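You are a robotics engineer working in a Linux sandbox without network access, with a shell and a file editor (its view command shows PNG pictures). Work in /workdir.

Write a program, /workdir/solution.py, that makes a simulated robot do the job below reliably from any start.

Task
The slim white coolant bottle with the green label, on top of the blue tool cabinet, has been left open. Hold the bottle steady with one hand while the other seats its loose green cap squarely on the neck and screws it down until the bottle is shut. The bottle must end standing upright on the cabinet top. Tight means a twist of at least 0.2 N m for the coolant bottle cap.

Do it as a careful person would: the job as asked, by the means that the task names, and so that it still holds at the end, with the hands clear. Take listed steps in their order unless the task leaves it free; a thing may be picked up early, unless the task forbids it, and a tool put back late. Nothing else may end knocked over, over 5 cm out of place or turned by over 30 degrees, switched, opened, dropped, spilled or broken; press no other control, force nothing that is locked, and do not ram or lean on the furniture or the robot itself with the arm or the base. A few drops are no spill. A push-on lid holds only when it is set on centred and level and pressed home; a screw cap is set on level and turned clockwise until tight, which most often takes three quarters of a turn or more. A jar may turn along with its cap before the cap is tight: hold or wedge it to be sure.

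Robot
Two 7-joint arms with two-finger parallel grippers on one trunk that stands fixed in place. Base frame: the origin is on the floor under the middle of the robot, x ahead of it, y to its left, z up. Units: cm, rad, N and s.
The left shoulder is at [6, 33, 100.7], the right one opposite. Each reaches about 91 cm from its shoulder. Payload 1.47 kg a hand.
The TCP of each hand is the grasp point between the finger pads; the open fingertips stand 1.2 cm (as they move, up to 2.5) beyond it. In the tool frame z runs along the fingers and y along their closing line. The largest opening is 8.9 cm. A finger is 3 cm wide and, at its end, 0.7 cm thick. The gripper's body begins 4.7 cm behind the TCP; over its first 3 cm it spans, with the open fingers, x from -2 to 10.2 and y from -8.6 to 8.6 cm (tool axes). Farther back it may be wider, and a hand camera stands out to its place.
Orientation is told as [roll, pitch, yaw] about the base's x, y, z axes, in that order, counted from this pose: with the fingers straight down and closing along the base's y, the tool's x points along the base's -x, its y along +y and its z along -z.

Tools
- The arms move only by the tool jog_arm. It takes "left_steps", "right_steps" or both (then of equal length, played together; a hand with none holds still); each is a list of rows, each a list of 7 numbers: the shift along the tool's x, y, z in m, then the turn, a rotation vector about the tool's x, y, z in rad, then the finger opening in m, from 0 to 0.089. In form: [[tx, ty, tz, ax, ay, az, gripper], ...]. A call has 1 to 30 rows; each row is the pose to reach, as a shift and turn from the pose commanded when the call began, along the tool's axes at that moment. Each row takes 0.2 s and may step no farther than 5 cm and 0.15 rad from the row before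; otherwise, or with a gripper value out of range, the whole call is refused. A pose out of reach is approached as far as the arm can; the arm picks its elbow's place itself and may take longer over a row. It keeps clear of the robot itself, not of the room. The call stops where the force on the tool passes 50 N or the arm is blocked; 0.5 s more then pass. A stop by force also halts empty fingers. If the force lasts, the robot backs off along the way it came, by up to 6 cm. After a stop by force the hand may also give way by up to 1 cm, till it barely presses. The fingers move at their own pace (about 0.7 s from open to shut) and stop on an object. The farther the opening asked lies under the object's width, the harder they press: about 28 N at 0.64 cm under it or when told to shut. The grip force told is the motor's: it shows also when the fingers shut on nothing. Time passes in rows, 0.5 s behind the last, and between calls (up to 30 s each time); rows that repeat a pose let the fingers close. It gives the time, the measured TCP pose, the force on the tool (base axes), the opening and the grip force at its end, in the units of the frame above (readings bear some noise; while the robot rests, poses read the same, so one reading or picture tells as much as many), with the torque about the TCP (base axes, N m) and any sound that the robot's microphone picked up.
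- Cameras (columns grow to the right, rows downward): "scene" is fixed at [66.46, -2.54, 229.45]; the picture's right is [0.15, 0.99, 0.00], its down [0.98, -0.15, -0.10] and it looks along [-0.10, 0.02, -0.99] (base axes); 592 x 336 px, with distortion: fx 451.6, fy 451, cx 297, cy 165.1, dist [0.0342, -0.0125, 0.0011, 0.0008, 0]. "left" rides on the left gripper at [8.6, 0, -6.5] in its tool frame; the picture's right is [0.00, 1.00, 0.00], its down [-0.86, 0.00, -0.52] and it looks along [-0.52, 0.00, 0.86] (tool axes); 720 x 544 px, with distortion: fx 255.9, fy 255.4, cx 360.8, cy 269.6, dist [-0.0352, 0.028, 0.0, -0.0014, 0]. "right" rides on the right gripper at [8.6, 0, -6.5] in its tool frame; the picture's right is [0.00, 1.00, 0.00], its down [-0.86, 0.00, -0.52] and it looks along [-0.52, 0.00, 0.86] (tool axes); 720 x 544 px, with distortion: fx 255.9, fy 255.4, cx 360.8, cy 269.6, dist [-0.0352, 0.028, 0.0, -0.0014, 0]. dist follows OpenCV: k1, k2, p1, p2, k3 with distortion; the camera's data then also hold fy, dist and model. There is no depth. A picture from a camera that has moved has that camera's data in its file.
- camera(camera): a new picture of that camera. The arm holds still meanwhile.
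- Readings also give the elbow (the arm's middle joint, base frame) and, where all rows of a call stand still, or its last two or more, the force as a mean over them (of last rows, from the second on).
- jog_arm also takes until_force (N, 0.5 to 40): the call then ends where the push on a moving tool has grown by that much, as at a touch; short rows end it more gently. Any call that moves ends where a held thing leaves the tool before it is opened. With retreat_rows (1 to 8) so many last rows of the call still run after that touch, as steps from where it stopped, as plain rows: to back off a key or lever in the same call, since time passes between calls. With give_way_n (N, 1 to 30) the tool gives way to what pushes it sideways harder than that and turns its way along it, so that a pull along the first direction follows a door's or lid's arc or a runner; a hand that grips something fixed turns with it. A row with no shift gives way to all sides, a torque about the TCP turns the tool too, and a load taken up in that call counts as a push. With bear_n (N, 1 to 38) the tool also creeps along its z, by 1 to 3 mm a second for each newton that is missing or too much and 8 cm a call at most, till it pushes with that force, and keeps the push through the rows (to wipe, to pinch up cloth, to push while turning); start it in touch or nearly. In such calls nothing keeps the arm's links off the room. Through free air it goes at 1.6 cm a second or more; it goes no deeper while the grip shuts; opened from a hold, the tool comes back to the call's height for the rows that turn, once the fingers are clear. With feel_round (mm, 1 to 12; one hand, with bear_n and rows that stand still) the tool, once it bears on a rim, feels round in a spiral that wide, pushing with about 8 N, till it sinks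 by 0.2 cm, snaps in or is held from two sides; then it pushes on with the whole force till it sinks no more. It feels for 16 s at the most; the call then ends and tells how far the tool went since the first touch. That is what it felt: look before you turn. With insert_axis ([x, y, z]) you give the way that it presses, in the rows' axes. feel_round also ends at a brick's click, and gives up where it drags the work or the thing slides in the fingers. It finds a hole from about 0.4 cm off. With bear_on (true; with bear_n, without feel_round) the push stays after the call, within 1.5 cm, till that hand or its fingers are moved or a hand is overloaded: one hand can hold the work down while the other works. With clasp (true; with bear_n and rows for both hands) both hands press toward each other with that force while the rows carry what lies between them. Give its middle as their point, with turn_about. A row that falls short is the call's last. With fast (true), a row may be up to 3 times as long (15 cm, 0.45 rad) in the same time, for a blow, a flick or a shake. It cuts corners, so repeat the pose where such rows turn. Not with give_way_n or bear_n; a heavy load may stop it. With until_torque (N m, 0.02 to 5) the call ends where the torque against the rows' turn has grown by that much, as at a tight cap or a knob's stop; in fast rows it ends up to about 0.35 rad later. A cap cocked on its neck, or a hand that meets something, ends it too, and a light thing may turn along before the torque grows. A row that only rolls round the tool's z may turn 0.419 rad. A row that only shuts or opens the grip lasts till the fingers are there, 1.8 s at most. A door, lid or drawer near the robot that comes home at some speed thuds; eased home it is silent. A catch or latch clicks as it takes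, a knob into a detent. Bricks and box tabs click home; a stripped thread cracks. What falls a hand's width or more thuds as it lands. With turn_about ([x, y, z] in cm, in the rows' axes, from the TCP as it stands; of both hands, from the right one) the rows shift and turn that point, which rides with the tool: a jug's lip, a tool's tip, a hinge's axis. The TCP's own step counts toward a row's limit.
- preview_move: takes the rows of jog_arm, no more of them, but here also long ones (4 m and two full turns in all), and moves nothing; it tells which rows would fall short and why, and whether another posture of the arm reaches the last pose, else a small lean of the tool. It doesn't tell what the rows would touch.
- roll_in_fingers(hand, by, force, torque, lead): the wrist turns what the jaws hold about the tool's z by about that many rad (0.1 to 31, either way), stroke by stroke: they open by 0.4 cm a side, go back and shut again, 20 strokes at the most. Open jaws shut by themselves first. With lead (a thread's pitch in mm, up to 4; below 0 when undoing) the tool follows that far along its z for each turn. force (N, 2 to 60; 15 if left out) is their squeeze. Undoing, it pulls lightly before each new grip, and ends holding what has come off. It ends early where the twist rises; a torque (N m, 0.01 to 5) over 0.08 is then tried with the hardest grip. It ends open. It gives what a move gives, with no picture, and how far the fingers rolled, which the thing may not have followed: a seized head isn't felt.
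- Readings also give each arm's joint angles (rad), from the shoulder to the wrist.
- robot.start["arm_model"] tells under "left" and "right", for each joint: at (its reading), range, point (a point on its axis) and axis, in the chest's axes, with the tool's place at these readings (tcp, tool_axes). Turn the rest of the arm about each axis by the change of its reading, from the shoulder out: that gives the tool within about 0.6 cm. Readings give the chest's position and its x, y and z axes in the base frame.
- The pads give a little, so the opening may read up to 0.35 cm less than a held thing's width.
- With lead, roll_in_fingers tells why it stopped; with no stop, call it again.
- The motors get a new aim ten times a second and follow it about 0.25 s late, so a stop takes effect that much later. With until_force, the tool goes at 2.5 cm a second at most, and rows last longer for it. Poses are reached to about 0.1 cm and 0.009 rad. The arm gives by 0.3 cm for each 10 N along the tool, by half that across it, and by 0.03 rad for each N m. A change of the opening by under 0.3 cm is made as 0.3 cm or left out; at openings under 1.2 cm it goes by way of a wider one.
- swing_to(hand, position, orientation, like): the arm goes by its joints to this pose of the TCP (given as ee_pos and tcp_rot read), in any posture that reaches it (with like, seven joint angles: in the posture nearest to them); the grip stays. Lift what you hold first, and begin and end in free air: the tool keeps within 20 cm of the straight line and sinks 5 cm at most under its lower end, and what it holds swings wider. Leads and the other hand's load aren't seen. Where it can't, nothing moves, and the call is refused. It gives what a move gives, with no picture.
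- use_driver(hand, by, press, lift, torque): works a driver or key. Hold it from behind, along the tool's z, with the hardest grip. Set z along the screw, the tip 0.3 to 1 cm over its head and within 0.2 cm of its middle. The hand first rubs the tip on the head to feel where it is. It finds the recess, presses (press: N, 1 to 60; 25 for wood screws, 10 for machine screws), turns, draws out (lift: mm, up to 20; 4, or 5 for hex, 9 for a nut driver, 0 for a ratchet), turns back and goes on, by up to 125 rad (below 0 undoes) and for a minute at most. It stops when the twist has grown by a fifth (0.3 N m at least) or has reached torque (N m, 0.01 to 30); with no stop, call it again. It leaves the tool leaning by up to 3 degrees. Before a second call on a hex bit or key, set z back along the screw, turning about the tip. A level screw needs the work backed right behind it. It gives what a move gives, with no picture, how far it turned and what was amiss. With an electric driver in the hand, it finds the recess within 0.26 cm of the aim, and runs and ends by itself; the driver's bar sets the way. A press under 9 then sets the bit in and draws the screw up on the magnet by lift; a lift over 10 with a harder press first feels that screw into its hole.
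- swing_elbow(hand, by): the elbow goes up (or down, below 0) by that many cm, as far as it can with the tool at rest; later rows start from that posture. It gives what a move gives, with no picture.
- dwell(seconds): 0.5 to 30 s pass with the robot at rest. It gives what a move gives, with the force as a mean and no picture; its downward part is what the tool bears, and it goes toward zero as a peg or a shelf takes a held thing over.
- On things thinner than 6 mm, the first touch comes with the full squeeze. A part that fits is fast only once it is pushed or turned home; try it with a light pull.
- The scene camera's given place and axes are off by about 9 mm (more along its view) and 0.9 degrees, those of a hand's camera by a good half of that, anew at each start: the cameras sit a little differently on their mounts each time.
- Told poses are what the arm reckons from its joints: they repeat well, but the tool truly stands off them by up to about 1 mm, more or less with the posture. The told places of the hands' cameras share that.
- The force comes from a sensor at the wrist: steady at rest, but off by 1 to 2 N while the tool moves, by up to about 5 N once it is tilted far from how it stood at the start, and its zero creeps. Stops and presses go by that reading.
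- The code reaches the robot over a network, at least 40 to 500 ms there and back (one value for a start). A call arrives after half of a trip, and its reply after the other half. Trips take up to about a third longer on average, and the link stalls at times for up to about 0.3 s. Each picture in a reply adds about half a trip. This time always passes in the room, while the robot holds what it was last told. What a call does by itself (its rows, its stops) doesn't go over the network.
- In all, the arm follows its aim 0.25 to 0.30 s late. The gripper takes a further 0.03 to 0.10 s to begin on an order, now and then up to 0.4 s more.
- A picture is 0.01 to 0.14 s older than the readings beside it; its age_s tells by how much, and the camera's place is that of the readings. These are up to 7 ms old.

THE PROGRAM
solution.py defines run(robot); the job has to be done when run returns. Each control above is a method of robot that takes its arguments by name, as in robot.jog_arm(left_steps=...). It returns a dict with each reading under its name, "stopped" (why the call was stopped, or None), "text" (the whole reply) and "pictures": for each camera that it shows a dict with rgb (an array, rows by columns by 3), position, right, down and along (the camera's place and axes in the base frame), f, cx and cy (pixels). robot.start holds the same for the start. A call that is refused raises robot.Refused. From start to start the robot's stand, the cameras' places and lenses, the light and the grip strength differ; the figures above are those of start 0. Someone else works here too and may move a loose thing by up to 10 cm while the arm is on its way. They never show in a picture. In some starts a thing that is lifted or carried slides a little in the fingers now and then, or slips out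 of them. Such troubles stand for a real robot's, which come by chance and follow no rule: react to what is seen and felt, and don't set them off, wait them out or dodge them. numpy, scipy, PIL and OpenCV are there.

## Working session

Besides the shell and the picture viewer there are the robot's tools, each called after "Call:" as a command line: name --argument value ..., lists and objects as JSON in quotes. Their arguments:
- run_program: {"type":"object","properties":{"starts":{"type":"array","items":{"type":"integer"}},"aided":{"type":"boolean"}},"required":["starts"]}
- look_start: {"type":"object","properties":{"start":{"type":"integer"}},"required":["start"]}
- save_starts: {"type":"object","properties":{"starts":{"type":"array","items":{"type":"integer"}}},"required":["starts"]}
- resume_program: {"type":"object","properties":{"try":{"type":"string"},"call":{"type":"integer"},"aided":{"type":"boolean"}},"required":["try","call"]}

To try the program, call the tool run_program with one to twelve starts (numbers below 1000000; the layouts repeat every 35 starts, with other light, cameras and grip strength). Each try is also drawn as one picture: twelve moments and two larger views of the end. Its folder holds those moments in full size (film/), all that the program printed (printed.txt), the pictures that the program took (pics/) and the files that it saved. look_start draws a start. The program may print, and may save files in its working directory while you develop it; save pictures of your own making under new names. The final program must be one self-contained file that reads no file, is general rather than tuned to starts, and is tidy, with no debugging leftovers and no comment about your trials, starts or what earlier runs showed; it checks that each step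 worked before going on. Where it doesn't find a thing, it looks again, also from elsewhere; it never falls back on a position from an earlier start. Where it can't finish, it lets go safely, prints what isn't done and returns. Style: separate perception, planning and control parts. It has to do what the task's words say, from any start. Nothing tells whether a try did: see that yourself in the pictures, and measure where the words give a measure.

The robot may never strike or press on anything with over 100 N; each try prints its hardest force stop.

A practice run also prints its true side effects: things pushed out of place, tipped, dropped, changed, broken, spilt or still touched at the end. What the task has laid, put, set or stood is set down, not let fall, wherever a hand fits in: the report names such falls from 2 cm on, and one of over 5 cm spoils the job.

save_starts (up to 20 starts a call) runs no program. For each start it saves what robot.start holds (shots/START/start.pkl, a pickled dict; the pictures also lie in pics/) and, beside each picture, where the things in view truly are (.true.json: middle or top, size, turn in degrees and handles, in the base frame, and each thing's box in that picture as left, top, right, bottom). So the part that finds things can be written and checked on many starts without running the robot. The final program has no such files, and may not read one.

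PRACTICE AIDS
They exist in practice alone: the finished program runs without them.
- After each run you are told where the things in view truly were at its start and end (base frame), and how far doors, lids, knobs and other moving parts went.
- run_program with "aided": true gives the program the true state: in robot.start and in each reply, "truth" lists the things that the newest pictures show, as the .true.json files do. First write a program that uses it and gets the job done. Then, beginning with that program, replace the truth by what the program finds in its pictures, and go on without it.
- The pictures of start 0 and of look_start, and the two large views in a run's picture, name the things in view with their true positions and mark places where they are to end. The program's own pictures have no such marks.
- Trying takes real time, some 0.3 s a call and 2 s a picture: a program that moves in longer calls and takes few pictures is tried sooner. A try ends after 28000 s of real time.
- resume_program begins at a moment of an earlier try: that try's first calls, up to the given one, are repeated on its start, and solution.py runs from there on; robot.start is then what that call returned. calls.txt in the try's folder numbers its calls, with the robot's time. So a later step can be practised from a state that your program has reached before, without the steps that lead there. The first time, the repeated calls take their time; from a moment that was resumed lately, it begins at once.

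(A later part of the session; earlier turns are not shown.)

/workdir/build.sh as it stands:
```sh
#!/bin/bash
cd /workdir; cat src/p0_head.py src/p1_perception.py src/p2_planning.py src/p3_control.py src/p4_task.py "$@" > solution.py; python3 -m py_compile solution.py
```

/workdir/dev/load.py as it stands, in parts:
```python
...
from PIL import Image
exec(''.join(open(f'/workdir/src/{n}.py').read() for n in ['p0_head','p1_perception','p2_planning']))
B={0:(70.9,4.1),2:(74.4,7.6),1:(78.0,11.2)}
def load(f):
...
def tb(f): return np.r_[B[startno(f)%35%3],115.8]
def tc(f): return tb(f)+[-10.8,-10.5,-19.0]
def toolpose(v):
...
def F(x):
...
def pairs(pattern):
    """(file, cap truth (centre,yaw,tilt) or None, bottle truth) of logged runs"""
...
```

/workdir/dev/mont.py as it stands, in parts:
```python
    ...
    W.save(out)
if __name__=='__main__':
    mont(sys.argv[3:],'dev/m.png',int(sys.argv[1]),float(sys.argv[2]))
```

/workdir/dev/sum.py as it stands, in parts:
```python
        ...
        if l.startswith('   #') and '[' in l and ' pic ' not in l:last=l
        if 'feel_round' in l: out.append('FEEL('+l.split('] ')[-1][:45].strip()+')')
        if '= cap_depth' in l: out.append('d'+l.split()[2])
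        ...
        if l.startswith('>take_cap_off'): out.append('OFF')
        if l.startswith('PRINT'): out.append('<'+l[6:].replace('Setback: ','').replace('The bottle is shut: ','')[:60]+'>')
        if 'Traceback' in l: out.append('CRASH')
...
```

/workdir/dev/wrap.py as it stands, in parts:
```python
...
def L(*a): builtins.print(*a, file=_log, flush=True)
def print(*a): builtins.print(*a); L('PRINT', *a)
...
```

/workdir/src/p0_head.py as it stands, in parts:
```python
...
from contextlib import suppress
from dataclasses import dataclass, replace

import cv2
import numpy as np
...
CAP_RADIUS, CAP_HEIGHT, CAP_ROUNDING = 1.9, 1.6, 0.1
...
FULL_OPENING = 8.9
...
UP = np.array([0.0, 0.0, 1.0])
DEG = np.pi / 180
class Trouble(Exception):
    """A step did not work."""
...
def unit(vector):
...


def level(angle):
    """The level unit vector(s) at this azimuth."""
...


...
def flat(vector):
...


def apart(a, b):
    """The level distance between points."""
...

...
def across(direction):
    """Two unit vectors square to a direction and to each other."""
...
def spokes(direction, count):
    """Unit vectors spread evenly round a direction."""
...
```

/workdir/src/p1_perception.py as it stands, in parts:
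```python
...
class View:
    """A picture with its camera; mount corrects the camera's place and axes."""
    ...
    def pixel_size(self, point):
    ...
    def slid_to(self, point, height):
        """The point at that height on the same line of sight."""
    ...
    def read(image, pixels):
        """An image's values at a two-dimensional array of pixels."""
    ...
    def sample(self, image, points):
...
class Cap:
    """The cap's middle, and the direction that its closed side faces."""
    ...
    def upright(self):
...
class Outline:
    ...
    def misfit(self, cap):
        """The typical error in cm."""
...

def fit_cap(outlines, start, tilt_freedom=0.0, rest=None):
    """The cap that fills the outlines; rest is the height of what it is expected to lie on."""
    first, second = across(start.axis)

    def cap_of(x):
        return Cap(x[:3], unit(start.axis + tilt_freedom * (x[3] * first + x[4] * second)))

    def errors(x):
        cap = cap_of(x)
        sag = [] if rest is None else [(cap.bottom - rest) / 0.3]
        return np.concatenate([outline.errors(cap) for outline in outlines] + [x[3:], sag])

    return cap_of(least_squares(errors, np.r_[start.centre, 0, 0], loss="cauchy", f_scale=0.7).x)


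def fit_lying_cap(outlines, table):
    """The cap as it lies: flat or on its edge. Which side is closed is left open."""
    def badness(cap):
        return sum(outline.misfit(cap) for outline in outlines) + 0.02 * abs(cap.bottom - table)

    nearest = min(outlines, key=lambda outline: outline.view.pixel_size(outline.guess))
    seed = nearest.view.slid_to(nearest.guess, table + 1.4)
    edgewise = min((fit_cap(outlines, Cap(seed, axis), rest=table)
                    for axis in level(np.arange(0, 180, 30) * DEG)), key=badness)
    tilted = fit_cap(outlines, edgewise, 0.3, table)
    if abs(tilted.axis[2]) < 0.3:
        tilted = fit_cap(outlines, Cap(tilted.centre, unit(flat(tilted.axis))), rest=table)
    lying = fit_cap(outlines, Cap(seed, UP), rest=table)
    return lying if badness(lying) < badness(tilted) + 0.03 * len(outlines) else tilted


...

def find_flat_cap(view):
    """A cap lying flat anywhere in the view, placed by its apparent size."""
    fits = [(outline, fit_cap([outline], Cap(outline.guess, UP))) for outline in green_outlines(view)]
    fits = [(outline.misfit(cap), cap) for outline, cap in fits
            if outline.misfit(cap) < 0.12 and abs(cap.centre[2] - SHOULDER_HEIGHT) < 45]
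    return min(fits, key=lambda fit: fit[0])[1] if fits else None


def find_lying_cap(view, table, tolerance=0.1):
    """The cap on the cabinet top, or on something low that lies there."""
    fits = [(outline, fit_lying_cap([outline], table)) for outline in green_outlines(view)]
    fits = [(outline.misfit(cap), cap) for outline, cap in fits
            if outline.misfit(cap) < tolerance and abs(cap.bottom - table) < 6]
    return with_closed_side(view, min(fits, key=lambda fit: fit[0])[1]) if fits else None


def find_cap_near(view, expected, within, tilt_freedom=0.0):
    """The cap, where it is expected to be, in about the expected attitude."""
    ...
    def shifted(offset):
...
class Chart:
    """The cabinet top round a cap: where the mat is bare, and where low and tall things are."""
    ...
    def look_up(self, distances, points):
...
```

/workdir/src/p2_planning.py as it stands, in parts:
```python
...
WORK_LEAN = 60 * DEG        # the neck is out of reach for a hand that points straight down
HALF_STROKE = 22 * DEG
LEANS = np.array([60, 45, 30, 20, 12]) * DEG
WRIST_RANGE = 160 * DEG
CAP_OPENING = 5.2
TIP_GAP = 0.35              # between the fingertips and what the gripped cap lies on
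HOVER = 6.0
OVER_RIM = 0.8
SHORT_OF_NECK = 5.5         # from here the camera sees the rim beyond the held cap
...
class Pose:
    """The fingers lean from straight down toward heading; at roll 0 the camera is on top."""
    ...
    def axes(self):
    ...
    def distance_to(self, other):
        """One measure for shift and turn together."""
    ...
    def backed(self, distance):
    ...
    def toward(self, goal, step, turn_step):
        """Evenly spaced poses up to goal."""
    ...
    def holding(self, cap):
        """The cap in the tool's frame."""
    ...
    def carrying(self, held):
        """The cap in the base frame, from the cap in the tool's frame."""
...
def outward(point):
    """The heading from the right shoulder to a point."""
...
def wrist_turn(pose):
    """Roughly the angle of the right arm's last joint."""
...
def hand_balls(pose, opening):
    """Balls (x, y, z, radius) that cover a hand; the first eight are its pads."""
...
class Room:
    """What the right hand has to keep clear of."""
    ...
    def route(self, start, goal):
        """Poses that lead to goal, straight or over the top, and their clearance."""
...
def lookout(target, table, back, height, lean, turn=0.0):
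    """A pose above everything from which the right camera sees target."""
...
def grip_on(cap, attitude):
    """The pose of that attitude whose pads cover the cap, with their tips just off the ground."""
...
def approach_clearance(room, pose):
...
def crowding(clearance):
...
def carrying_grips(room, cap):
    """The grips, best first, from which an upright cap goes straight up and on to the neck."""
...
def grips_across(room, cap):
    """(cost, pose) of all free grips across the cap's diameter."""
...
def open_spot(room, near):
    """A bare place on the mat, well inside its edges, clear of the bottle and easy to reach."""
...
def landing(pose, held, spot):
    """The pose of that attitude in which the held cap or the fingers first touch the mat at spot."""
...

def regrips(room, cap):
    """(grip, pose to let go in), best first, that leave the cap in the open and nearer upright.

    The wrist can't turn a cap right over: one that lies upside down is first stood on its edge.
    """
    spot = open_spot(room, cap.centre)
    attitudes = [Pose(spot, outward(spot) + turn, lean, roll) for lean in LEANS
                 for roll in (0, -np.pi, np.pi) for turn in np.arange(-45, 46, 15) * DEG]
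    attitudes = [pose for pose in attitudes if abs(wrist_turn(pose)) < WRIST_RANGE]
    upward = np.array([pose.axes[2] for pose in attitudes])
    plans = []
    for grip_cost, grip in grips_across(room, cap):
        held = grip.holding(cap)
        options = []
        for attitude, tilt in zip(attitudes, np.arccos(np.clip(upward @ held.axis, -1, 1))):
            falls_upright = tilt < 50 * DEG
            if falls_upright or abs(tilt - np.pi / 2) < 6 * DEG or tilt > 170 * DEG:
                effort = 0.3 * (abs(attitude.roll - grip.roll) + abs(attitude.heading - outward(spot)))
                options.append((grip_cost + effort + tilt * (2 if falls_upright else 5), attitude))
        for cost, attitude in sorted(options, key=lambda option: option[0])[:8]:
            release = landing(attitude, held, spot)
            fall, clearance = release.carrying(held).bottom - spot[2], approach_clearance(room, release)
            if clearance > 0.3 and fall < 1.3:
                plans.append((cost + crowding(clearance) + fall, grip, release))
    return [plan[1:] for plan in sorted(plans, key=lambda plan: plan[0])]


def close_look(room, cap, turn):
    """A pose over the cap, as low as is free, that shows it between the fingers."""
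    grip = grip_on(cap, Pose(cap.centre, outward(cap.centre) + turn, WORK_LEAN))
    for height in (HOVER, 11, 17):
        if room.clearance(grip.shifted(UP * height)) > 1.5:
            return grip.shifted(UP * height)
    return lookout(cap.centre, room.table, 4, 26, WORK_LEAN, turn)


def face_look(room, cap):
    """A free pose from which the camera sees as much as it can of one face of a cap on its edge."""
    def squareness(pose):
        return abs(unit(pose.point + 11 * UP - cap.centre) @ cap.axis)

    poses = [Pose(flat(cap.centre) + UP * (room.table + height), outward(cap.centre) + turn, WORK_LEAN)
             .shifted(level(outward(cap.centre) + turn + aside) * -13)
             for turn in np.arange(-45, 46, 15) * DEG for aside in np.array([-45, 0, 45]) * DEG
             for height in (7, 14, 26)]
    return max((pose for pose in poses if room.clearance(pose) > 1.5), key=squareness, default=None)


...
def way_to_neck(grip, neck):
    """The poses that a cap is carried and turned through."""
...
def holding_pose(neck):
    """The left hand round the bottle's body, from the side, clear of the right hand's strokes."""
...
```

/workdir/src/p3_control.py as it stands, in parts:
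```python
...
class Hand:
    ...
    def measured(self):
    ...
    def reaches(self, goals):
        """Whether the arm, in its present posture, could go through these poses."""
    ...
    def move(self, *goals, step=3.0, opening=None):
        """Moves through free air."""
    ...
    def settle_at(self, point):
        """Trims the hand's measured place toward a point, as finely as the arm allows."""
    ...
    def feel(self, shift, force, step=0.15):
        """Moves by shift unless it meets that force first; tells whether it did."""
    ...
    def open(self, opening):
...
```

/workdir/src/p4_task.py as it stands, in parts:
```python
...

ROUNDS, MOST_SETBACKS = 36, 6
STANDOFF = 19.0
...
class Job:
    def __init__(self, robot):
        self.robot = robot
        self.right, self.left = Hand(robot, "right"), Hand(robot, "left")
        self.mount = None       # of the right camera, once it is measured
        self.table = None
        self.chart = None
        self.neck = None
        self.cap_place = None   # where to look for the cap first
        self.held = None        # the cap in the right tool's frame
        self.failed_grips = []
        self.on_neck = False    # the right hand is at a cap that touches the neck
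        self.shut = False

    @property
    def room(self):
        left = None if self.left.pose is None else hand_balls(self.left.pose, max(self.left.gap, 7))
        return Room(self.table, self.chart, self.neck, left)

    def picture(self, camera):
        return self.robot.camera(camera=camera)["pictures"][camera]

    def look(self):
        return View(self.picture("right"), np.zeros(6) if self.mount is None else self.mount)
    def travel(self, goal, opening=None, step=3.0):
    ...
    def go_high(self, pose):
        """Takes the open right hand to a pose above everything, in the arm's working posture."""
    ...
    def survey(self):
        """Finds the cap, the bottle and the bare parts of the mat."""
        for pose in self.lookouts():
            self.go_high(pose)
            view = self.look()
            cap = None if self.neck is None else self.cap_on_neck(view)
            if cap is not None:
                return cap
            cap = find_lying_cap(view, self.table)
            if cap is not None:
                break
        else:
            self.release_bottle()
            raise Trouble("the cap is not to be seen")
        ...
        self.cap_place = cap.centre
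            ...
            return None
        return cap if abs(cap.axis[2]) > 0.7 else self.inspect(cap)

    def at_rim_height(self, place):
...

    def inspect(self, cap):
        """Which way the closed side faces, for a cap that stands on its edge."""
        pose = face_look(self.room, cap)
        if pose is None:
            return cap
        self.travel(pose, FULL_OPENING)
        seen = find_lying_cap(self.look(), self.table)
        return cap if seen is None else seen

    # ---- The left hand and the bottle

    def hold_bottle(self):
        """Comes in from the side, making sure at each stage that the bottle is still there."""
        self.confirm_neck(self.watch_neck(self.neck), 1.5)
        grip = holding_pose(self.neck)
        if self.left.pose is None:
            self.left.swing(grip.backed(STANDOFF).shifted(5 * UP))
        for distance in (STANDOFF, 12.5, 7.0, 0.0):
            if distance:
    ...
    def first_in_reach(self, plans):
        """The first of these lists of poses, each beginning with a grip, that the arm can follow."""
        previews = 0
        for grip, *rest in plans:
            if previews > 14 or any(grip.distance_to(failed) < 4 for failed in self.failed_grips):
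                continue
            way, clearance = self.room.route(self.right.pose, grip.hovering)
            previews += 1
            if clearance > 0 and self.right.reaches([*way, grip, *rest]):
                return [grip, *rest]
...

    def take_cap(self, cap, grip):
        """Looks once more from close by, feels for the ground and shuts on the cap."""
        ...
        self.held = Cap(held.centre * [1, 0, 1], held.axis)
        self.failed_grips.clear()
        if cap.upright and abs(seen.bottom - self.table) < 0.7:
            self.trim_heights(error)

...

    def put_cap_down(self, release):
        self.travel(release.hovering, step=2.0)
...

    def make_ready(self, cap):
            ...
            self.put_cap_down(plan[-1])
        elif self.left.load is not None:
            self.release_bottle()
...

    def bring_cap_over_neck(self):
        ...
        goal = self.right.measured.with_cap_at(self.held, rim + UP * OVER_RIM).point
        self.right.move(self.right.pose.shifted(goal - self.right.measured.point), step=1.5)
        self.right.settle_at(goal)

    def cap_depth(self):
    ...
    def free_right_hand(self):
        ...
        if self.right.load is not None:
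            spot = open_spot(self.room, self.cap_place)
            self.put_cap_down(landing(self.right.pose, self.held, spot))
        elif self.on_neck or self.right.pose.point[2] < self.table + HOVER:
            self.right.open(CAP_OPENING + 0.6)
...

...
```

```bash
cd /workdir && python3 - <<'EOF'
def sub(p, a, b):
    s=open(p).read(); assert s.count(a)==1,(p,a,s.count(a)); open(p,'w').write(s.replace(a,b))
def between(p, a, b, new):
    s=open(p).read(); i=s.index(a); j=s.index(b,i); open(p,'w').write(s[:i]+new+s[j:])
P1,P2,P3,P4=['src/'+n+'.py' for n in ('p1_perception','p2_planning','p3_control','p4_task')]
between(P1,'def fit_cap(','def find_flat_cap(','''def fit_cap(outline, start, tilt_freedom=0.0, rest=None):
    """The cap that fills an outline; rest is the height of what it is expected to lie on."""
    first, second = across(start.axis)

    def cap_of(x):
        return Cap(x[:3], unit(start.axis + tilt_freedom * (x[3] * first + x[4] * second)))

    def errors(x):
        cap = cap_of(x)
        sag = [] if rest is None else [(cap.bottom - rest) / 0.3]
        return np.concatenate([outline.errors(cap), x[3:], sag])

    return cap_of(least_squares(errors, np.r_[start.centre, 0, 0], loss="cauchy", f_scale=0.7).x)


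def fit_lying_cap(outline, table):
    """The cap as it lies: flat, on its edge or, if neither fits, leaning on something.

    A cap and its mirror image in the line of sight have one outline, so the likelier way wins a tie.
    """
    seed = outline.view.slid_to(outline.guess, table + 1.4)
    lying = fit_cap(outline, Cap(seed, UP), rest=table)
    edgewise = min((fit_cap(outline, Cap(seed, axis), rest=table)
                    for axis in level(np.arange(0, 180, 30) * DEG)), key=outline.misfit)
    leaning = fit_cap(outline, edgewise, 0.3, table)
    if abs(leaning.axis[2]) < 0.35:
        edgewise = fit_cap(outline, Cap(leaning.centre, unit(flat(leaning.axis))), rest=table)
    return min((outline.misfit(cap) + handicap, cap)
               for cap, handicap in ((lying, 0.0), (edgewise, 0.03), (leaning, 0.06)))[1]


def face_evenness(view, cap):
    """The inside's darkest shade over the border's, on the face that the view shows."""
    normal = cap.axis * np.sign(cap.axis @ (view.origin - cap.centre))
    face, ways = cap.centre + normal * CAP_HEIGHT / 2, spokes(normal, 36)
    shade = cv2.GaussianBlur(view.rgb[..., 1], (0, 0), 0.7)

    def band(fractions):
        return view.sample(shade, face + ways[:, None] * CAP_RADIUS * fractions[:, None])

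    inside, border = band(np.linspace(0.1, 0.72, 10)), band(np.linspace(0.82, 0.94, 4)).max(axis=1)
    return float(np.percentile(inside, 10) / max(np.percentile(border, 25), 1))


def with_closed_side(view, cap):
    """The cap with its axis out of the closed side: the hollow one is dark inside its border."""
    closed = face_evenness(view, cap) > np.interp(view.pixel_size(cap.centre), (0.08, 0.15), (0.67, 0.86))
    return cap.facing((view.origin - cap.centre) * (1 if closed else -1))


''')
sub(P1,'''    return min((outline.misfit(cap) + handicap, cap)
               for cap, handicap in ((lying, 0.0), (edgewise, 0.03), (leaning, 0.06)))[1]
''','''    ways = ((lying, 0.0), (edgewise, 0.03), (leaning, 0.06))
    return min(ways, key=lambda way: outline.misfit(way[0]) + way[1])[0]
''')
sub(P1,'''    @property
    def bottom(self):''','''    def facing(self, direction):
        """With that one of its two sides as the closed one which faces more this way."""
        return Cap(self.centre, self.axis if self.axis @ direction > 0 else -self.axis)

    @property
    def bottom(self):''')
s=open(P1).read().replace('fit_cap([outline]','fit_cap(outline').replace('fit_lying_cap([outline]','fit_lying_cap(outline');open(P1,'w').write(s)

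between(P2,'def regrips(','def face_look(','''def regrips(room, cap):
    """(grip, pose to let go in), best first, that leave the cap in the open and nearer upright.

    The wrist can't turn a cap right over: one that lies upside down is first stood on its edge.
    """
    spot = open_spot(room, cap.centre)
    attitudes = [Pose(spot, outward(spot) + turn, lean, roll) for lean in LEANS
                 for roll in (0, -np.pi, np.pi) for turn in np.arange(-90, 91, 15) * DEG]
    attitudes = [pose for pose in attitudes if abs(wrist_turn(pose)) < WRIST_RANGE]
    upward = np.array([pose.axes[2] for pose in attitudes])
    efforts = np.array([abs(pose.heading - outward(spot)) + 2 * (pose.lean == WORK_LEAN) for pose in attitudes])
    angles = np.array([(pose.heading, pose.roll) for pose in attitudes])
    plans = []
    for grip_cost, grip in grips_across(room, cap):
        held = grip.holding(cap)
        tilts = np.arccos(np.clip(upward @ held.axis, -1, 1))
        outcomes = np.select([tilts < 50 * DEG, abs(tilts - np.pi / 2) < 6 * DEG, tilts > 170 * DEG],
                             [1.5 * tilts, 8.0, 16.0], np.inf)
        costs = grip_cost + outcomes + 0.2 * efforts + 0.4 * np.abs(angles - (grip.heading, grip.roll)).sum(axis=1)
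        for index in np.argsort(costs)[:8]:
            release = landing(attitudes[index], held, spot)
            fall, clearance = release.carrying(held).bottom - spot[2], approach_clearance(room, release)
            if np.isfinite(costs[index]) and clearance > 0.3 and fall < 1.3:
                plans.append((costs[index] + crowding(clearance) + fall, grip, release))
    return [plan[1:] for plan in sorted(plans, key=lambda plan: plan[0])]


def low_way(room, held, start, release):
    """Poses that take the held cap to just over its landing, no higher than they have to be."""
    poses = [start] + start.toward(release, 3.0, 0.3)
    places = np.linspace(start.carrying(held).centre, release.carrying(held).centre, len(poses))
    floor = max(room.table, start.carrying(held).bottom)
    way = []
    for pose, place in zip(poses, places):
        lowest = landing(pose, held, flat(place) + UP * (floor + LIFT))
        raised = (lowest.shifted(UP * height) for height in np.arange(0, 12, 0.5))
        way.append(next((pose for pose in raised if room.clearance(pose) > 0.8), None))
    return None if any(pose is None for pose in way) else way


def close_look(room, cap, turn, lean=WORK_LEAN):
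    """A pose over the cap, as low as is free, that shows it between the fingers."""
    for height in (HOVER, 11, 17):
        for attitude in (Pose(cap.centre, outward(cap.centre) + turn, angle) for angle in (lean, WORK_LEAN)):
            pose = grip_on(cap, attitude).shifted(UP * height)
            if room.clearance(pose) > 1.5:
                return pose
    return lookout(cap.centre, room.table, 4, 26, WORK_LEAN, turn)


''')
sub(P2,'HOVER = 6.0\n','HOVER, LIFT = 6.0, 1.0\n')

sub(P4,'''        self.failed_grips = []
''','''        self.set_down = None    # the cap as the right hand last left it
        self.failed_grips = []
''')
sub(P4,'''        return cap if abs(cap.axis[2]) > 0.7 else self.inspect(cap)
''','''        if self.failed_grips or not cap.upright:
            cap = self.inspect(cap)
            self.go_high(pose)
        return cap
''')
between(P4,'    def inspect(','    # ---- The left hand','''    def inspect(self, cap):
        """How the cap lies, from close by; on its edge, also which way its closed side faces."""
        self.travel(close_look(self.room, cap, HALF_STROKE, 45 * DEG), CAP_OPENING)
        cap = find_lying_cap(self.look(), self.table) or cap
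        if abs(cap.axis[2]) > 0.6:
            return cap
        left_so = self.set_down
        if left_so is not None and apart(cap.centre, left_so.centre) < 3 and abs(cap.axis @ left_so.axis) > 0.9:
            return cap.facing(left_so.axis)
        pose = face_look(self.room, cap)
        if pose is None:
            return cap
        self.travel(pose, FULL_OPENING)
        view = self.look()
        seen = find_cap_near(view, cap, 2.5)
        return cap if seen is None else cap.facing(with_closed_side(view, seen).axis)

''')
sub(P4,'''        self.failed_grips.clear()
        if cap.upright and''','''        self.failed_grips.clear()
        self.set_down = None
        if cap.upright and''')
between(P4,'    def put_cap_down(','        elif self.left.load is not None:','''    def put_cap_down(self, way):
        """Follows a way as far as the arm can, lowers the cap until it touches and lets it go."""
        with suppress(OutOfReach):
            self.right.move(*way, step=1.5)
        cap = self.right.measured.carrying(self.held)
        self.cap_place = cap.centre
        if not self.right.feel(UP * (self.table - 1.5 - cap.bottom), 3):
            raise Trouble("the cap did not meet the cabinet top")
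        self.right.open(CAP_OPENING + 0.6)
        self.set_down = cap
        self.right.move(self.right.pose.hovering, step=1.5)

    def make_ready(self, cap):
        """One step toward an upright cap that lies in the open."""
        room = self.room
        ways = ((grip, low_way(room, grip.holding(cap), grip, release)) for grip, release in regrips(room, cap)[:60])
        plan = self.first_in_reach([grip, *way] for grip, way in ways if way is not None)
        if plan is not None:
            grip, *way = plan
            self.take_cap(cap, grip)
            shift = self.right.pose.point - grip.point
            self.put_cap_down([pose.shifted(shift) for pose in way])
''')
sub(P4,'''        previews = 0
        for grip, *rest in plans:
            if previews > 14 or any(grip.distance_to(failed) < 4 for failed in self.failed_grips):
                continue
            way, clearance = self.room.route(self.right.pose, grip.hovering)
            previews += 1
''','''        untried = (plan for plan in plans if all(plan[0].distance_to(failed) > 4 for failed in self.failed_grips))
        for grip, *rest in islice(untried, 15):
            way, clearance = self.room.route(self.right.pose, grip.hovering)
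''')
sub('src/p0_head.py','from dataclasses import dataclass, replace\n','from dataclasses import dataclass, replace\nfrom itertools import islice\n')
sub(P4,'''            spot = open_spot(self.room, self.cap_place)
            self.put_cap_down(landing(self.right.pose, self.held, spot))
''','''            over = landing(self.right.pose, self.held, open_spot(self.room, self.cap_place) + UP * LIFT)
            self.put_cap_down(self.room.route(self.right.pose, over)[0])
''')
sub(P4,'''        self.right.move(self.right.pose.shifted(goal - self.right.measured.point), step=1.5)
        self.right.settle_at(goal)
''','''        if self.right.feel(goal - self.right.measured.point, 4, step=0.5):
            self.right.move(self.right.pose.backed(2).shifted(UP))
            raise Trouble("the cap met the neck from the side")
        self.right.settle_at(goal)
''')
sub(P4,'ROUNDS, MOST_SETBACKS = 36, 6','ROUNDS, MOST_SETBACKS = 45, 8')
EOF
cat > dev/t8.py <<'EOF'
exec(open('dev/load.py').read())
from collections import Counter
C=Counter()
for f,c,b in pairs('02[0-9]_start*'):
    if not c or 'right' not in f or c[0][2]>99: continue
    v=View(load(f));cap=find_lying_cap(v,96.3)
    t='up' if c[2]<5 else 'down' if c[2]>175 else 'edge' if abs(c[2]-90)<5 else 'lean'
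    g=None if cap is None else 'up' if cap.axis[2]>.99 else 'down' if cap.axis[2]<-.99 else 'edge' if abs(cap.axis[2])<.01 else 'lean'
    ang=np.degrees(np.arccos(unit(v.origin-c[0])[2]))
    C[t,g]+=1
    if t!=g: print(f,t,g,round(ang),F(cap))
print(C)
EOF
python3 dev/t8.py
```

```text
Counter({('up', 'up'): 155, ('down', 'down'): 37, ('edge', 'edge'): 21})
```

```bash
cd /workdir && cat > dev/t9.py <<'EOF'
exec(open('dev/load.py').read())
import time
from multiprocessing import Pool
def setup(n):
    f=sorted(glob.glob(f'runs/020_start{n}/pics/*_right.png'))[1]
    v=View(load(f));cap=find_lying_cap(v,96.);p=toolpose(v);ch=Chart(v,cap,cap.bottom,hand_balls(p,8.9))
    off=cap.centre-tc(f);neck=tb(f)+off
    return Room(cap.bottom,ch,neck),cap
def one(a):
    n,u,w,k=a
    room,cap0=S[n];p=cap0.centre+u*level(45*DEG)+w*level(-45*DEG)
    if apart(p,room.neck)<5.6: return 'x'
    if room.chart.look_up(room.chart.to_anything,p)<1.5: return '.'
    ax=UP if k==-2 else -UP if k==-1 else level(k*45*DEG)
    c=Cap(p+UP*(0 if k<0 else 1.1),ax)
    for tag,r in (('H',replace(room,left_hand=hand_balls(holding_pose(room.neck),7))),('f',room)):
        if k==-2 and carrying_grips(r,c): return 'C' if tag=='H' else 'c'
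        for g,rel in regrips(r,c)[:60]:
            way=low_way(r,g.holding(c),g,rel)
            if way is not None:
                h=max(q.carrying(g.holding(c)).bottom for q in way)-r.table
                tilt=np.degrees(np.arccos(rel.carrying(g.holding(c)).axis[2]))
                good=tilt<51 or (k==-1 and tilt<100)
                return (str(min(9,int(h))) if tag=='H' else 'f') if good else 'm'
    return '!'
S={n:setup(n) for n in (15,17,16)}
if __name__=='__main__':
    t=time.time()
    US=range(-9,16,3);WS=range(-6,10,3);KS=[-2,-1,0,1,2,3,4,5,6,7]
    with Pool() as P:
        for n in S:
            R=iter(P.map(one,[(n,u,w,k) for w in WS for u in US for k in KS],4))
            print(n,open_spot(*[S[n][0],S[n][1].centre]))
            for w in WS: print('%3d'%w,' '.join(''.join(next(R) for k in KS) for u in US))
    print(time.time()-t)
EOF
nproc; python3 dev/t9.py
```

```text
2
15 [58.67 -7.23 95.21]
 -6 !!!1m2!11m C211211111 C212211121 C21m211111 cf9m9f119f cffmffffff cff!fff!ff ffm!!ff!!f !!!!!f!!!!
 -3 C211m3211m C211111111 C211111111 C211111111 C2mm8f811f cfffffffff cfmf!!ff!! xxxxxxxxxx xxxxxxxxxx
  0 C211m3111m C211111111 C211111111 C211111111 C272111111 Cmfmffffff cf!m!!!f!! xxxxxxxxxx xxxxxxxxxx
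  3 C21113111m C211111111 C211111111 C211111111 C211111111 C2fmmff11f cf!mm!!ff! xxxxxxxxxx xxxxxxxxxx
  6 C211m1111m C211111111 C211111111 C211111111 C211111111 C211m11111 C2fmmff118 ff!!m!!!f! !!!!!!!!!!
  9 C211m1111m C211111111 C211111111 C611112111 C821111111 C52m112111 cf2mm12111 12!mm!!f11 C2!m!!!2!!
17 [62.48 -4.27 95.21]
 -6 !!!1m!!12! C211111121 C211111121 C21mm11121 cf9mmf11ff cffmffffff cfm!fff!ff ffm!!ff!!! !!!!!!!!!!
 -3 C211m3311m C211111111 C211111111 C211111111 C2mmmf811f cfffffffff cfmm!!ff!! xxxxxxxxxx xxxxxxxxxx
  0 C211m4111m C211111111 C211111111 C211111111 C27mm11111 Cmfmffffff cf!m!!!f!! xxxxxxxxxx xxxxxxxxxx
  3 C211m4!11m C411111111 C211111111 C211111111 C211111111 C2fmmff11f cf!mm!!ff! xxxxxxxxxx xxxxxxxxxx
  6 C211m2111m C311111111 C211111111 C211111111 C211111111 C21mm11111 C2mmmff11f !!!!!!!!!! !!!!!!!!!!
  9 !!11!1!1!m C211111111 C211111111 C7m1112111 C7m1111111 C6mmm12111 cfmmm!ff1! !!!!!!!!!! 12!m!!!f!!
16 [65.91 -0.89 94.64]
 -6 !!!1m!!11! C211211111 C212211121 C21m211111 cf9mmf119f cffmffffff cfm!m!f!f! !!!!!!!!!! !!!!!!!!!!
 -3 C211m!211! C211111111 C211111111 C211111111 C2mmmf811f cffmffffff cfmm!!ff!! xxxxxxxxxx xxxxxxxxxx
  0 C211m!111! C211111111 C211111111 C211111111 C27mm11111 Cfmmffffff cf!m!!!f!! xxxxxxxxxx xxxxxxxxxx
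  3 C2111!112! C211111111 C211111111 C211111111 C211111111 C2mmmff11m cf!m!!!f!! xxxxxxxxxx xxxxxxxxxx
  6 C211m!112! C211111111 C211111111 C211111111 C21m111111 C2mmm!111! 12mm!!f1!! !!!!!!!!!! !!!!!!!!!!
  9 !!11!!!1!! C211111111 C411111111 C7mm112111 C6mm111111 C3mmm!211! cfmm!!f1!! !!!!!!!!!! !!!!!!!!!!
297.824059009552
```

```bash
cd /workdir && cat > dev/inject.py <<'EOF'


_orig_bring = Job.bring_cap_over_neck
def _inject(self):
    if getattr(self, '_done', False): return _orig_bring(self)
    self._done = True
    rng = np.random.default_rng(int(abs(self.robot.start['right_ee_pos'][2]) * 1000 + abs(self.robot.start['right_ee_pos'][0])*100))
    pose = self.right.pose
    corners = way_to_neck(pose, self.neck)
    mode = MODE(rng)
    if mode == 'A':
        goal = Pose(corners[1].point + rng.uniform(-4, 1.5) * level(corners[1].heading), corners[1].heading, corners[1].lean)
        self.right.move(corners[0], goal, step=2.5)
    else:
        for _ in range(200):
            spot = flat(pose.point) + rng.uniform(-4, 11) * level(45 * DEG) + rng.uniform(-4, 9) * level(-45 * DEG) + UP * self.table
            if apart(spot, self.neck) < 6.5: continue
            att = Pose(spot, outward(spot) + rng.uniform(-70, 70) * DEG, rng.choice([30, 45, 60, 60]) * DEG, rng.choice([-np.pi, np.pi]))
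            if abs(wrist_turn(att)) > WRIST_RANGE: continue
            way = low_way(self.room, self.held, pose, landing(att, self.held, spot))
            if way and self.right.reaches(way): break
        with suppress(OutOfReach): self.right.move(*way, step=2)
    self.right.open(CAP_OPENING + 0.6)
    if mode != 'A': self.right.move(self.right.pose.hovering)
    raise Trouble('injected ' + mode)
Job.bring_cap_over_neck = _inject
def MODE(rng): return 'A' if rng.random() < 0.45 else 'B'
EOF
sed -i "s/if l.startswith('>make_ready'): out.append.*/if l.startswith('>make_ready'): z=float(l.split()[-1].strip('])[') or l.split()[-2]); out.append('R:'+('up' if z>.95 else 'down' if z<-.95 else 'edge' if abs(z)<.1 else 'lean')+str(len(out)))/" dev/sum.py
python3 - <<'EOF'
p='/workdir/dev/sum.py';s=open(p).read()
s=s.replace("z=float(l.split()[-1].strip('])[') or l.split()[-2])","z=float(re.findall(r'-?\\d+\\.\\d*',l)[-1])").replace("+str(len(out)))","+' '*(len(out)%2))")
s=s.replace("out.append('FEEL('+l.split('] ')[-1][:45].strip()+')')","out.append('FEEL')").replace(".replace('Setback: ','')",".replace('Setback: ','').replace('what the right hand held slipped out','SLIP')")
open(p,'w').write(s)
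EOF
./build.sh dev/wrap.py dev/inject.py
```

```text
(no output)
```

Call:
run_program --starts '[18,19,24,25,26,27,28,29]' --aided true

```text
start 18: the program ran to its end; ended at 210 s after 119 calls; force stops 0; side effects: none; picture: runs/021_start18/film.png
truly, at the start (base frame, cm): coolant bottle middle [70.9, 4.1, 105.9], turned 135.0 degrees; coolant bottle cap middle [60.1, -6.4, 96.8], turned 135.0 degrees
truly, at the end (base frame, cm): coolant bottle middle [70.3, 4.4, 105.9], turned 125.0 degrees; coolant bottle cap middle [70.3, 4.4, 115.4], turned -54.0 degrees; measuring jug middle [79.9, 7.8, 103.2], turned -125.0 degrees; top tool cabinet drawer middle [78.0, 6.9, 86.3], slid to 0.0 (shut 0.0, open 37.5); folded cleaning cloth middle [76.8, -17.4, 97.0], turned 135.0 degrees; second tool cabinet drawer middle [78.0, 6.9, 75.5], slid to 0.0 (shut 0.0, open 37.5); mixing paddle middle [88.7, -22.3, 96.6], turned -135.0 degrees; lid middle [102.5, 7.8, 122.0], turned -155.0 degrees
truly, parts that move: top tool cabinet drawer slides from 0 (shut) to 375 (open) mm: 0 at the start, 0 to 0 on the way, 0 at the end; second tool cabinet drawer slides from 0 (shut) to 375 (open) mm: 0 at the start, 0 to 0 on the way, 0 at the end; third tool cabinet drawer slides from 0 (shut) to 375 (open) mm: 0 at the start, 0 to 0 on the way, 0 at the end
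Setback: injected A.
The bottle is shut: 0.83 turns, twist 0.38 N m.

start 19: the program ran to its end; ended at 304 s after 176 calls; force stops 0; side effects: none; picture: runs/021_start19/film.png
truly, at the start (base frame, cm): coolant bottle middle [78.0, 11.2, 105.9], turned 135.0 degrees
truly, at the end (base frame, cm): coolant bottle middle [76.2, 10.0, 105.9], turned 129.0 degrees; coolant bottle cap middle [76.2, 10.0, 115.4], turned -19.0 degrees; measuring jug middle [87.0, 14.8, 103.2], turned -125.0 degrees; top tool cabinet drawer middle [85.0, 14.0, 86.3], slid to 0.0 (shut 0.0, open 37.5); folded cleaning cloth middle [83.8, -10.3, 97.0], turned 135.0 degrees; second tool cabinet drawer middle [85.0, 14.0, 75.5], slid to 0.0 (shut 0.0, open 37.5); mixing paddle middle [95.8, -15.2, 96.6], turned -135.0 degrees; lid middle [109.6, 14.8, 122.0], turned -155.0 degrees
truly, parts that move: top tool cabinet drawer slides from 0 (shut) to 375 (open) mm: 0 at the start, 0 to 0 on the way, 0 at the end; second tool cabinet drawer slides from 0 (shut) to 375 (open) mm: 0 at the start, 0 to 0 on the way, 0 at the end; third tool cabinet drawer slides from 0 (shut) to 375 (open) mm: 0 at the start, 0 to 0 on the way, 0 at the end
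Setback: injected A.
Setback: what the right hand held slipped out.
Setback: what the right hand held slipped out.
The bottle is shut: 0.75 turns, twist 0.31 N m.

start 24: the program ran to its end; ended at 208 s after 143 calls; force stops 0; side effects: coolant/cap tipped; coolant/cap on the floor; picture: runs/021_start24/film.png
truly, at the start (base frame, cm): coolant bottle middle [78.0, 11.2, 105.9], turned 135.0 degrees
truly, at the end (base frame, cm): coolant bottle middle [76.3, 10.1, 105.9], turned 135.0 degrees; measuring jug middle [87.0, 14.8, 103.2], turned -125.0 degrees; top tool cabinet drawer middle [85.0, 14.0, 86.3], slid to 0.0 (shut 0.0, open 37.5); folded cleaning cloth middle [83.8, -10.3, 97.0], turned 135.0 degrees; second tool cabinet drawer middle [85.0, 14.0, 75.5], slid to 0.0 (shut 0.0, open 37.5)
truly, parts that move: top tool cabinet drawer slides from 0 (shut) to 375 (open) mm: 0 at the start, 0 to 0 on the way, 0 at the end; second tool cabinet drawer slides from 0 (shut) to 375 (open) mm: 0 at the start, 0 to 0 on the way, 0 at the end; third tool cabinet drawer slides from 0 (shut) to 375 (open) mm: 0 at the start, 0 to 0 on the way, 0 at the end
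Setback: injected A.
Setback: the cap is not to be seen.
Setback: the cap is not to be seen.
Setback: the cap is not to be seen.
Setback: the cap is not to be seen.
Setback: the cap is not to be seen.
Setback: the cap is not to be seen.
Setback: the cap is not to be seen.
Setback: the cap is not to be seen.
Not done: the cap is not screwed down on the bottle.

start 25: the program ran to its end; ended at 223 s after 114 calls; force stops 0; side effects: none; picture: runs/021_start25/film.png
truly, at the start (base frame, cm): coolant bottle middle [74.4, 7.6, 105.9], turned 135.0 degrees
truly, at the end (base frame, cm): coolant bottle middle [74.5, 7.6, 105.9], turned 132.0 degrees; coolant bottle cap middle [74.5, 7.6, 115.4], turned 134.0 degrees; measuring jug middle [83.4, 11.3, 103.2], turned -125.0 degrees; top tool cabinet drawer middle [81.5, 10.4, 86.3], slid to 0.0 (shut 0.0, open 37.5); folded cleaning cloth middle [80.3, -13.8, 97.0], turned 135.0 degrees; second tool cabinet drawer middle [81.5, 10.4, 75.5], slid to 0.0 (shut 0.0, open 37.5); mixing paddle middle [92.3, -18.7, 96.6], turned -135.0 degrees; lid middle [106.1, 11.3, 122.0], turned -155.0 degrees
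truly, parts that move: top tool cabinet drawer slides from 0 (shut) to 375 (open) mm: 0 at the start, 0 to 0 on the way, 0 at the end; second tool cabinet drawer slides from 0 (shut) to 375 (open) mm: 0 at the start, 0 to 0 on the way, 0 at the end; third tool cabinet drawer slides from 0 (shut) to 375 (open) mm: 0 at the start, 0 to 0 on the way, 0 at the end
Setback: what the right hand held slipped out.
Setback: what the right hand held slipped out.
The bottle is shut: 0.75 turns, twist 0.40 N m.

start 26: the program ran to its end; ended at 251 s after 129 calls; force stops 0; side effects: none; picture: runs/021_start26/film.png
truly, at the start (base frame, cm): coolant bottle middle [78.0, 11.2, 105.9], turned 135.0 degrees
truly, at the end (base frame, cm): coolant bottle middle [76.2, 10.1, 105.9], turned 137.0 degrees; coolant bottle cap middle [76.2, 10.1, 115.4], turned 40.0 degrees; measuring jug middle [87.0, 14.8, 103.2], turned -125.0 degrees; top tool cabinet drawer middle [85.0, 14.0, 86.3], slid to 0.0 (shut 0.0, open 37.5); folded cleaning cloth middle [83.8, -10.3, 97.0], turned 135.0 degrees; second tool cabinet drawer middle [85.0, 14.0, 75.5], slid to 0.0 (shut 0.0, open 37.5); mixing paddle middle [95.8, -15.2, 96.6], turned -135.0 degrees; lid middle [109.6, 14.8, 122.0], turned -155.0 degrees
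truly, parts that move: top tool cabinet drawer slides from 0 (shut) to 375 (open) mm: 0 at the start, 0 to 0 on the way, 0 at the end; second tool cabinet drawer slides from 0 (shut) to 375 (open) mm: 0 at the start, 0 to 0 on the way, 0 at the end; third tool cabinet drawer slides from 0 (shut) to 375 (open) mm: 0 at the start, 0 to 0 on the way, 0 at the end
Setback: injected B.
The bottle is shut: 0.75 turns, twist 0.38 N m.

start 27: the program ran to its end; ended at 178 s after 107 calls; force stops 0; side effects: none; picture: runs/021_start27/film.png
truly, at the start (base frame, cm): coolant bottle middle [74.4, 7.6, 105.9], turned 135.0 degrees
truly, at the end (base frame, cm): coolant bottle middle [74.3, 7.3, 105.9], turned 130.0 degrees; coolant bottle cap middle [74.3, 7.3, 115.4], turned -20.0 degrees; measuring jug middle [83.4, 11.3, 103.2], turned -125.0 degrees; top tool cabinet drawer middle [81.5, 10.4, 86.3], slid to 0.0 (shut 0.0, open 37.5); folded cleaning cloth middle [80.3, -13.8, 97.0], turned 135.0 degrees; second tool cabinet drawer middle [81.5, 10.4, 75.5], slid to 0.0 (shut 0.0, open 37.5); mixing paddle middle [92.3, -18.7, 96.6], turned -135.0 degrees; lid middle [106.1, 11.3, 122.0], turned -155.0 degrees
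truly, parts that move: top tool cabinet drawer slides from 0 (shut) to 375 (open) mm: 0 at the start, 0 to 0 on the way, 0 at the end; second tool cabinet drawer slides from 0 (shut) to 375 (open) mm: 0 at the start, 0 to 0 on the way, 0 at the end; third tool cabinet drawer slides from 0 (shut) to 375 (open) mm: 0 at the start, 0 to 0 on the way, 0 at the end
Setback: injected B.
The bottle is shut: 0.75 turns, twist 0.31 N m.

start 28: the program ran to its end; ended at 241 s after 126 calls; force stops 0; side effects: none; picture: runs/021_start28/film.png
truly, at the start (base frame, cm): coolant bottle middle [78.0, 11.2, 105.9], turned 135.0 degrees
truly, at the end (base frame, cm): coolant bottle middle [76.0, 9.9, 105.9], turned 132.0 degrees; coolant bottle cap middle [76.0, 9.9, 115.4], turned -125.0 degrees; measuring jug middle [87.0, 14.8, 103.2], turned -125.0 degrees; top tool cabinet drawer middle [85.0, 14.0, 86.3], slid to 0.0 (shut 0.0, open 37.5); folded cleaning cloth middle [83.8, -10.3, 97.0], turned 135.0 degrees; second tool cabinet drawer middle [85.0, 14.0, 75.5], slid to 0.0 (shut 0.0, open 37.5); mixing paddle middle [95.8, -15.2, 96.6], turned -135.0 degrees
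truly, parts that move: top tool cabinet drawer slides from 0 (shut) to 375 (open) mm: 0 at the start, 0 to 0 on the way, 0 at the end; second tool cabinet drawer slides from 0 (shut) to 375 (open) mm: 0 at the start, 0 to 0 on the way, 0 at the end; third tool cabinet drawer slides from 0 (shut) to 375 (open) mm: 0 at the start, 0 to 0 on the way, 0 at the end
Setback: injected A.
The bottle is shut: 0.75 turns, twist 0.35 N m.

start 29: the program ran to its end; ended at 166 s after 93 calls; force stops 0; side effects: none; picture: runs/021_start29/film.png
truly, at the start (base frame, cm): coolant bottle middle [74.4, 7.6, 105.9], turned 135.0 degrees
truly, at the end (base frame, cm): coolant bottle middle [74.5, 7.7, 105.9], turned 134.0 degrees; coolant bottle cap middle [74.5, 7.7, 115.4], turned -150.0 degrees; measuring jug middle [83.4, 11.3, 103.2], turned -125.0 degrees; top tool cabinet drawer middle [81.5, 10.4, 86.3], slid to 0.0 (shut 0.0, open 37.5); folded cleaning cloth middle [80.3, -13.8, 97.0], turned 135.0 degrees; second tool cabinet drawer middle [81.5, 10.4, 75.5], slid to 0.0 (shut 0.0, open 37.5); mixing paddle middle [92.3, -18.7, 96.6], turned -135.0 degrees; lid middle [106.1, 11.3, 122.0], turned -155.0 degrees
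truly, parts that move: top tool cabinet drawer slides from 0 (shut) to 375 (open) mm: 0 at the start, 0 to 0 on the way, 0 at the end; second tool cabinet drawer slides from 0 (shut) to 375 (open) mm: 0 at the start, 0 to 0 on the way, 0 at the end; third tool cabinet drawer slides from 0 (shut) to 375 (open) mm: 0 at the start, 0 to 0 on the way, 0 at the end
Setback: what the right hand held slipped out.
Setback: what the right hand held slipped out.
The bottle is shut: 0.74 turns, twist 0.36 N m.
```

```bash
cd /workdir && python3 dev/sum.py 021; cat > dev/drops.py <<'EOF'
import sys,glob,re,ast,numpy as np
B={0:(70.9,4.1),2:(74.4,7.6),1:(78.0,11.2)}
def uw(p,n):
    d=np.array(p[:2])-(np.array(B[n%35%3])+[-10.8,-10.5]);return 'u%5.1f w%5.1f'%((d[0]+d[1])*.707,(d[0]-d[1])*.707)
for d in sorted(sum([glob.glob(f'/workdir/runs/{a}_start*') for a in sys.argv[1:]],[])):
    n=int(d.split('start')[-1]);L=open(d+'/log.txt').read().split('\n');step=''
    for i,l in enumerate(L):
        if l.startswith('>') and not l.startswith('>cap_d'): step=l.split()[0]
        if l.startswith('PRINT') and ('slipped' in l or 'injected A' in l):
            last=[x for x in L[:i] if ' r n=' in x][-1];p=ast.literal_eval(re.search(r'\} \[|n=\d+  ',last) and re.findall(r'\[[-\d., ]+\]',last)[1])
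            nxt=next(x for x in L[i:] if ' pic right' in x);m=re.search(r"'bottle cap', (\[[^]]*\]), [-\d.]+, ([-\d.]+)",nxt)
            r=re.search(r'row (\d+)',last);rows=re.search(r'n=(\d+)',last)[1]
            print(d[-12:],'slip' if 'slip' in l else 'inj ',step[:8],(r[1] if r else '-')+'/'+rows,uw(p,n),'h%5.1f'%(p[2]-98.7),'->',(uw(ast.literal_eval(m[1]),n)+' tilt '+m[2]) if m else 'LOST')
EOF
python3 dev/drops.py 018 020 021
```

```text
021_start18 ['209'] m0.04 t-0.94 <injected A.> R:down  R:edge t-0.03 d-0.03 FEEL d0.88 <0.83 turns, twist 0.38 N m.>  0.   -0.01  1.  ]
021_start19 ['304'] m0.05 MOVE t0.20 <injected A.> R:down R:down  <SLIP.> R:down  <SLIP.> R:down  R:edge t-0.05 d0.95 <0.75 turns, twist 0.31 N m.>  0.01 -0.    1.  ]
021_start24 ['208'] m0.05 MOVE t-0.05 <injected A.> <the cap is not to be seen.> <Not done: the cap is not screwed down on the bottle.> 0. 0. 1.]) 0.0s
021_start25 ['222'] m0.02 t0.37 <SLIP.> R:down  R:edge <SLIP.> t0.03 d1.00 <0.75 turns, twist 0.40 N m.> -0.02  0.02  1.  ]
021_start26 ['249'] m0.03 MOVE t0.04 <injected B.> R:up R:up  t0.08 MOVE t-0.07 d0.92 <0.75 turns, twist 0.38 N m.> 0.01 0.01 1.  ]) 0
021_start27 ['178'] m0.06 t-0.35 <injected B.> R:edge  t0.03 d0.98 <0.75 turns, twist 0.31 N m.>  0.02 -0.01  1.  ]
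021_start28 ['239'] m0.03 MOVE t-0.18 <injected A.> R:up R:up  t0.14 MOVE t-0.14 d0.79 <0.75 turns, twist 0.35 N m.> -0.    0.01  1.  ]
021_start29 ['164'] m0.07 t0.91 <SLIP.> t-0.05 <SLIP.> t0.00 d0.87 <0.74 turns, twist 0.36 N m.> -0.04  0.02  1.  ]
s/018_start0 slip >bring_c 10/13 u  0.1 w  0.2 h 20.5 -> u -0.6 w -0.3 tilt 0
s/018_start8 slip >bring_c 9/13 u -0.7 w -0.1 h 20.1 -> u -2.6 w -0.6 tilt 0
/020_start12 slip >bring_c 10/13 u  1.3 w  0.2 h 20.8 -> u  2.5 w -0.0 tilt 0
/020_start18 slip >bring_c 13/14 u  6.8 w  0.7 h 20.2 -> u  0.2 w -0.5 tilt 180
/020_start18 slip >put_cap 3/3 u -3.1 w  0.1 h  5.4 -> u -2.0 w  0.7 tilt 90
/020_start18 slip >take_ca 5/5 u -2.1 w  1.4 h  6.3 -> u -0.4 w  1.4 tilt 180
/020_start19 slip >bring_c 10/13 u -0.3 w  1.4 h 19.2 -> u  5.2 w  0.5 tilt 180
/020_start19 slip >put_cap 21/21 u -1.3 w -0.1 h  5.1 -> u  6.5 w  1.1 tilt 0
/020_start19 slip >put_cap 8/8 u -2.9 w  1.2 h  4.3 -> LOST
/020_start20 slip >bring_c 8/13 u -0.6 w  0.1 h 17.9 -> u -1.1 w  0.2 tilt 0
/021_start18 inj  >trim_he -/3 u  8.2 w  1.0 h 20.6 -> u  6.6 w  8.3 tilt 180
/021_start19 inj  >trim_he -/3 u  4.6 w  0.7 h 20.6 -> u  4.0 w  5.5 tilt 180
/021_start19 slip >put_cap 10/21 u -1.9 w  0.7 h  2.0 -> u -0.4 w -0.3 tilt 180
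/021_start19 slip >put_cap 7/16 u -3.6 w  2.2 h  2.3 -> u  0.6 w -2.1 tilt 180
/021_start24 inj  >trim_he -/3 u 17.5 w  0.6 h 20.6 -> LOST
/021_start25 slip >trim_he 11/12 u -1.8 w  1.0 h 20.7 -> u -0.1 w  0.4 tilt 180
/021_start25 slip >put_cap 8/10 u -7.8 w  1.2 h  1.8 -> u-10.0 w  2.2 tilt 0
/021_start28 inj  >trim_he -/3 u  7.0 w  0.8 h 20.5 -> u  7.8 w  0.5 tilt 0
/021_start29 slip >trim_he 5/12 u -0.7 w  0.2 h 10.4 -> u  0.8 w -0.0 tilt 0
/021_start29 slip >bring_c 12/13 u  5.7 w  0.8 h 20.6 -> u  1.2 w  0.6 tilt 0
```

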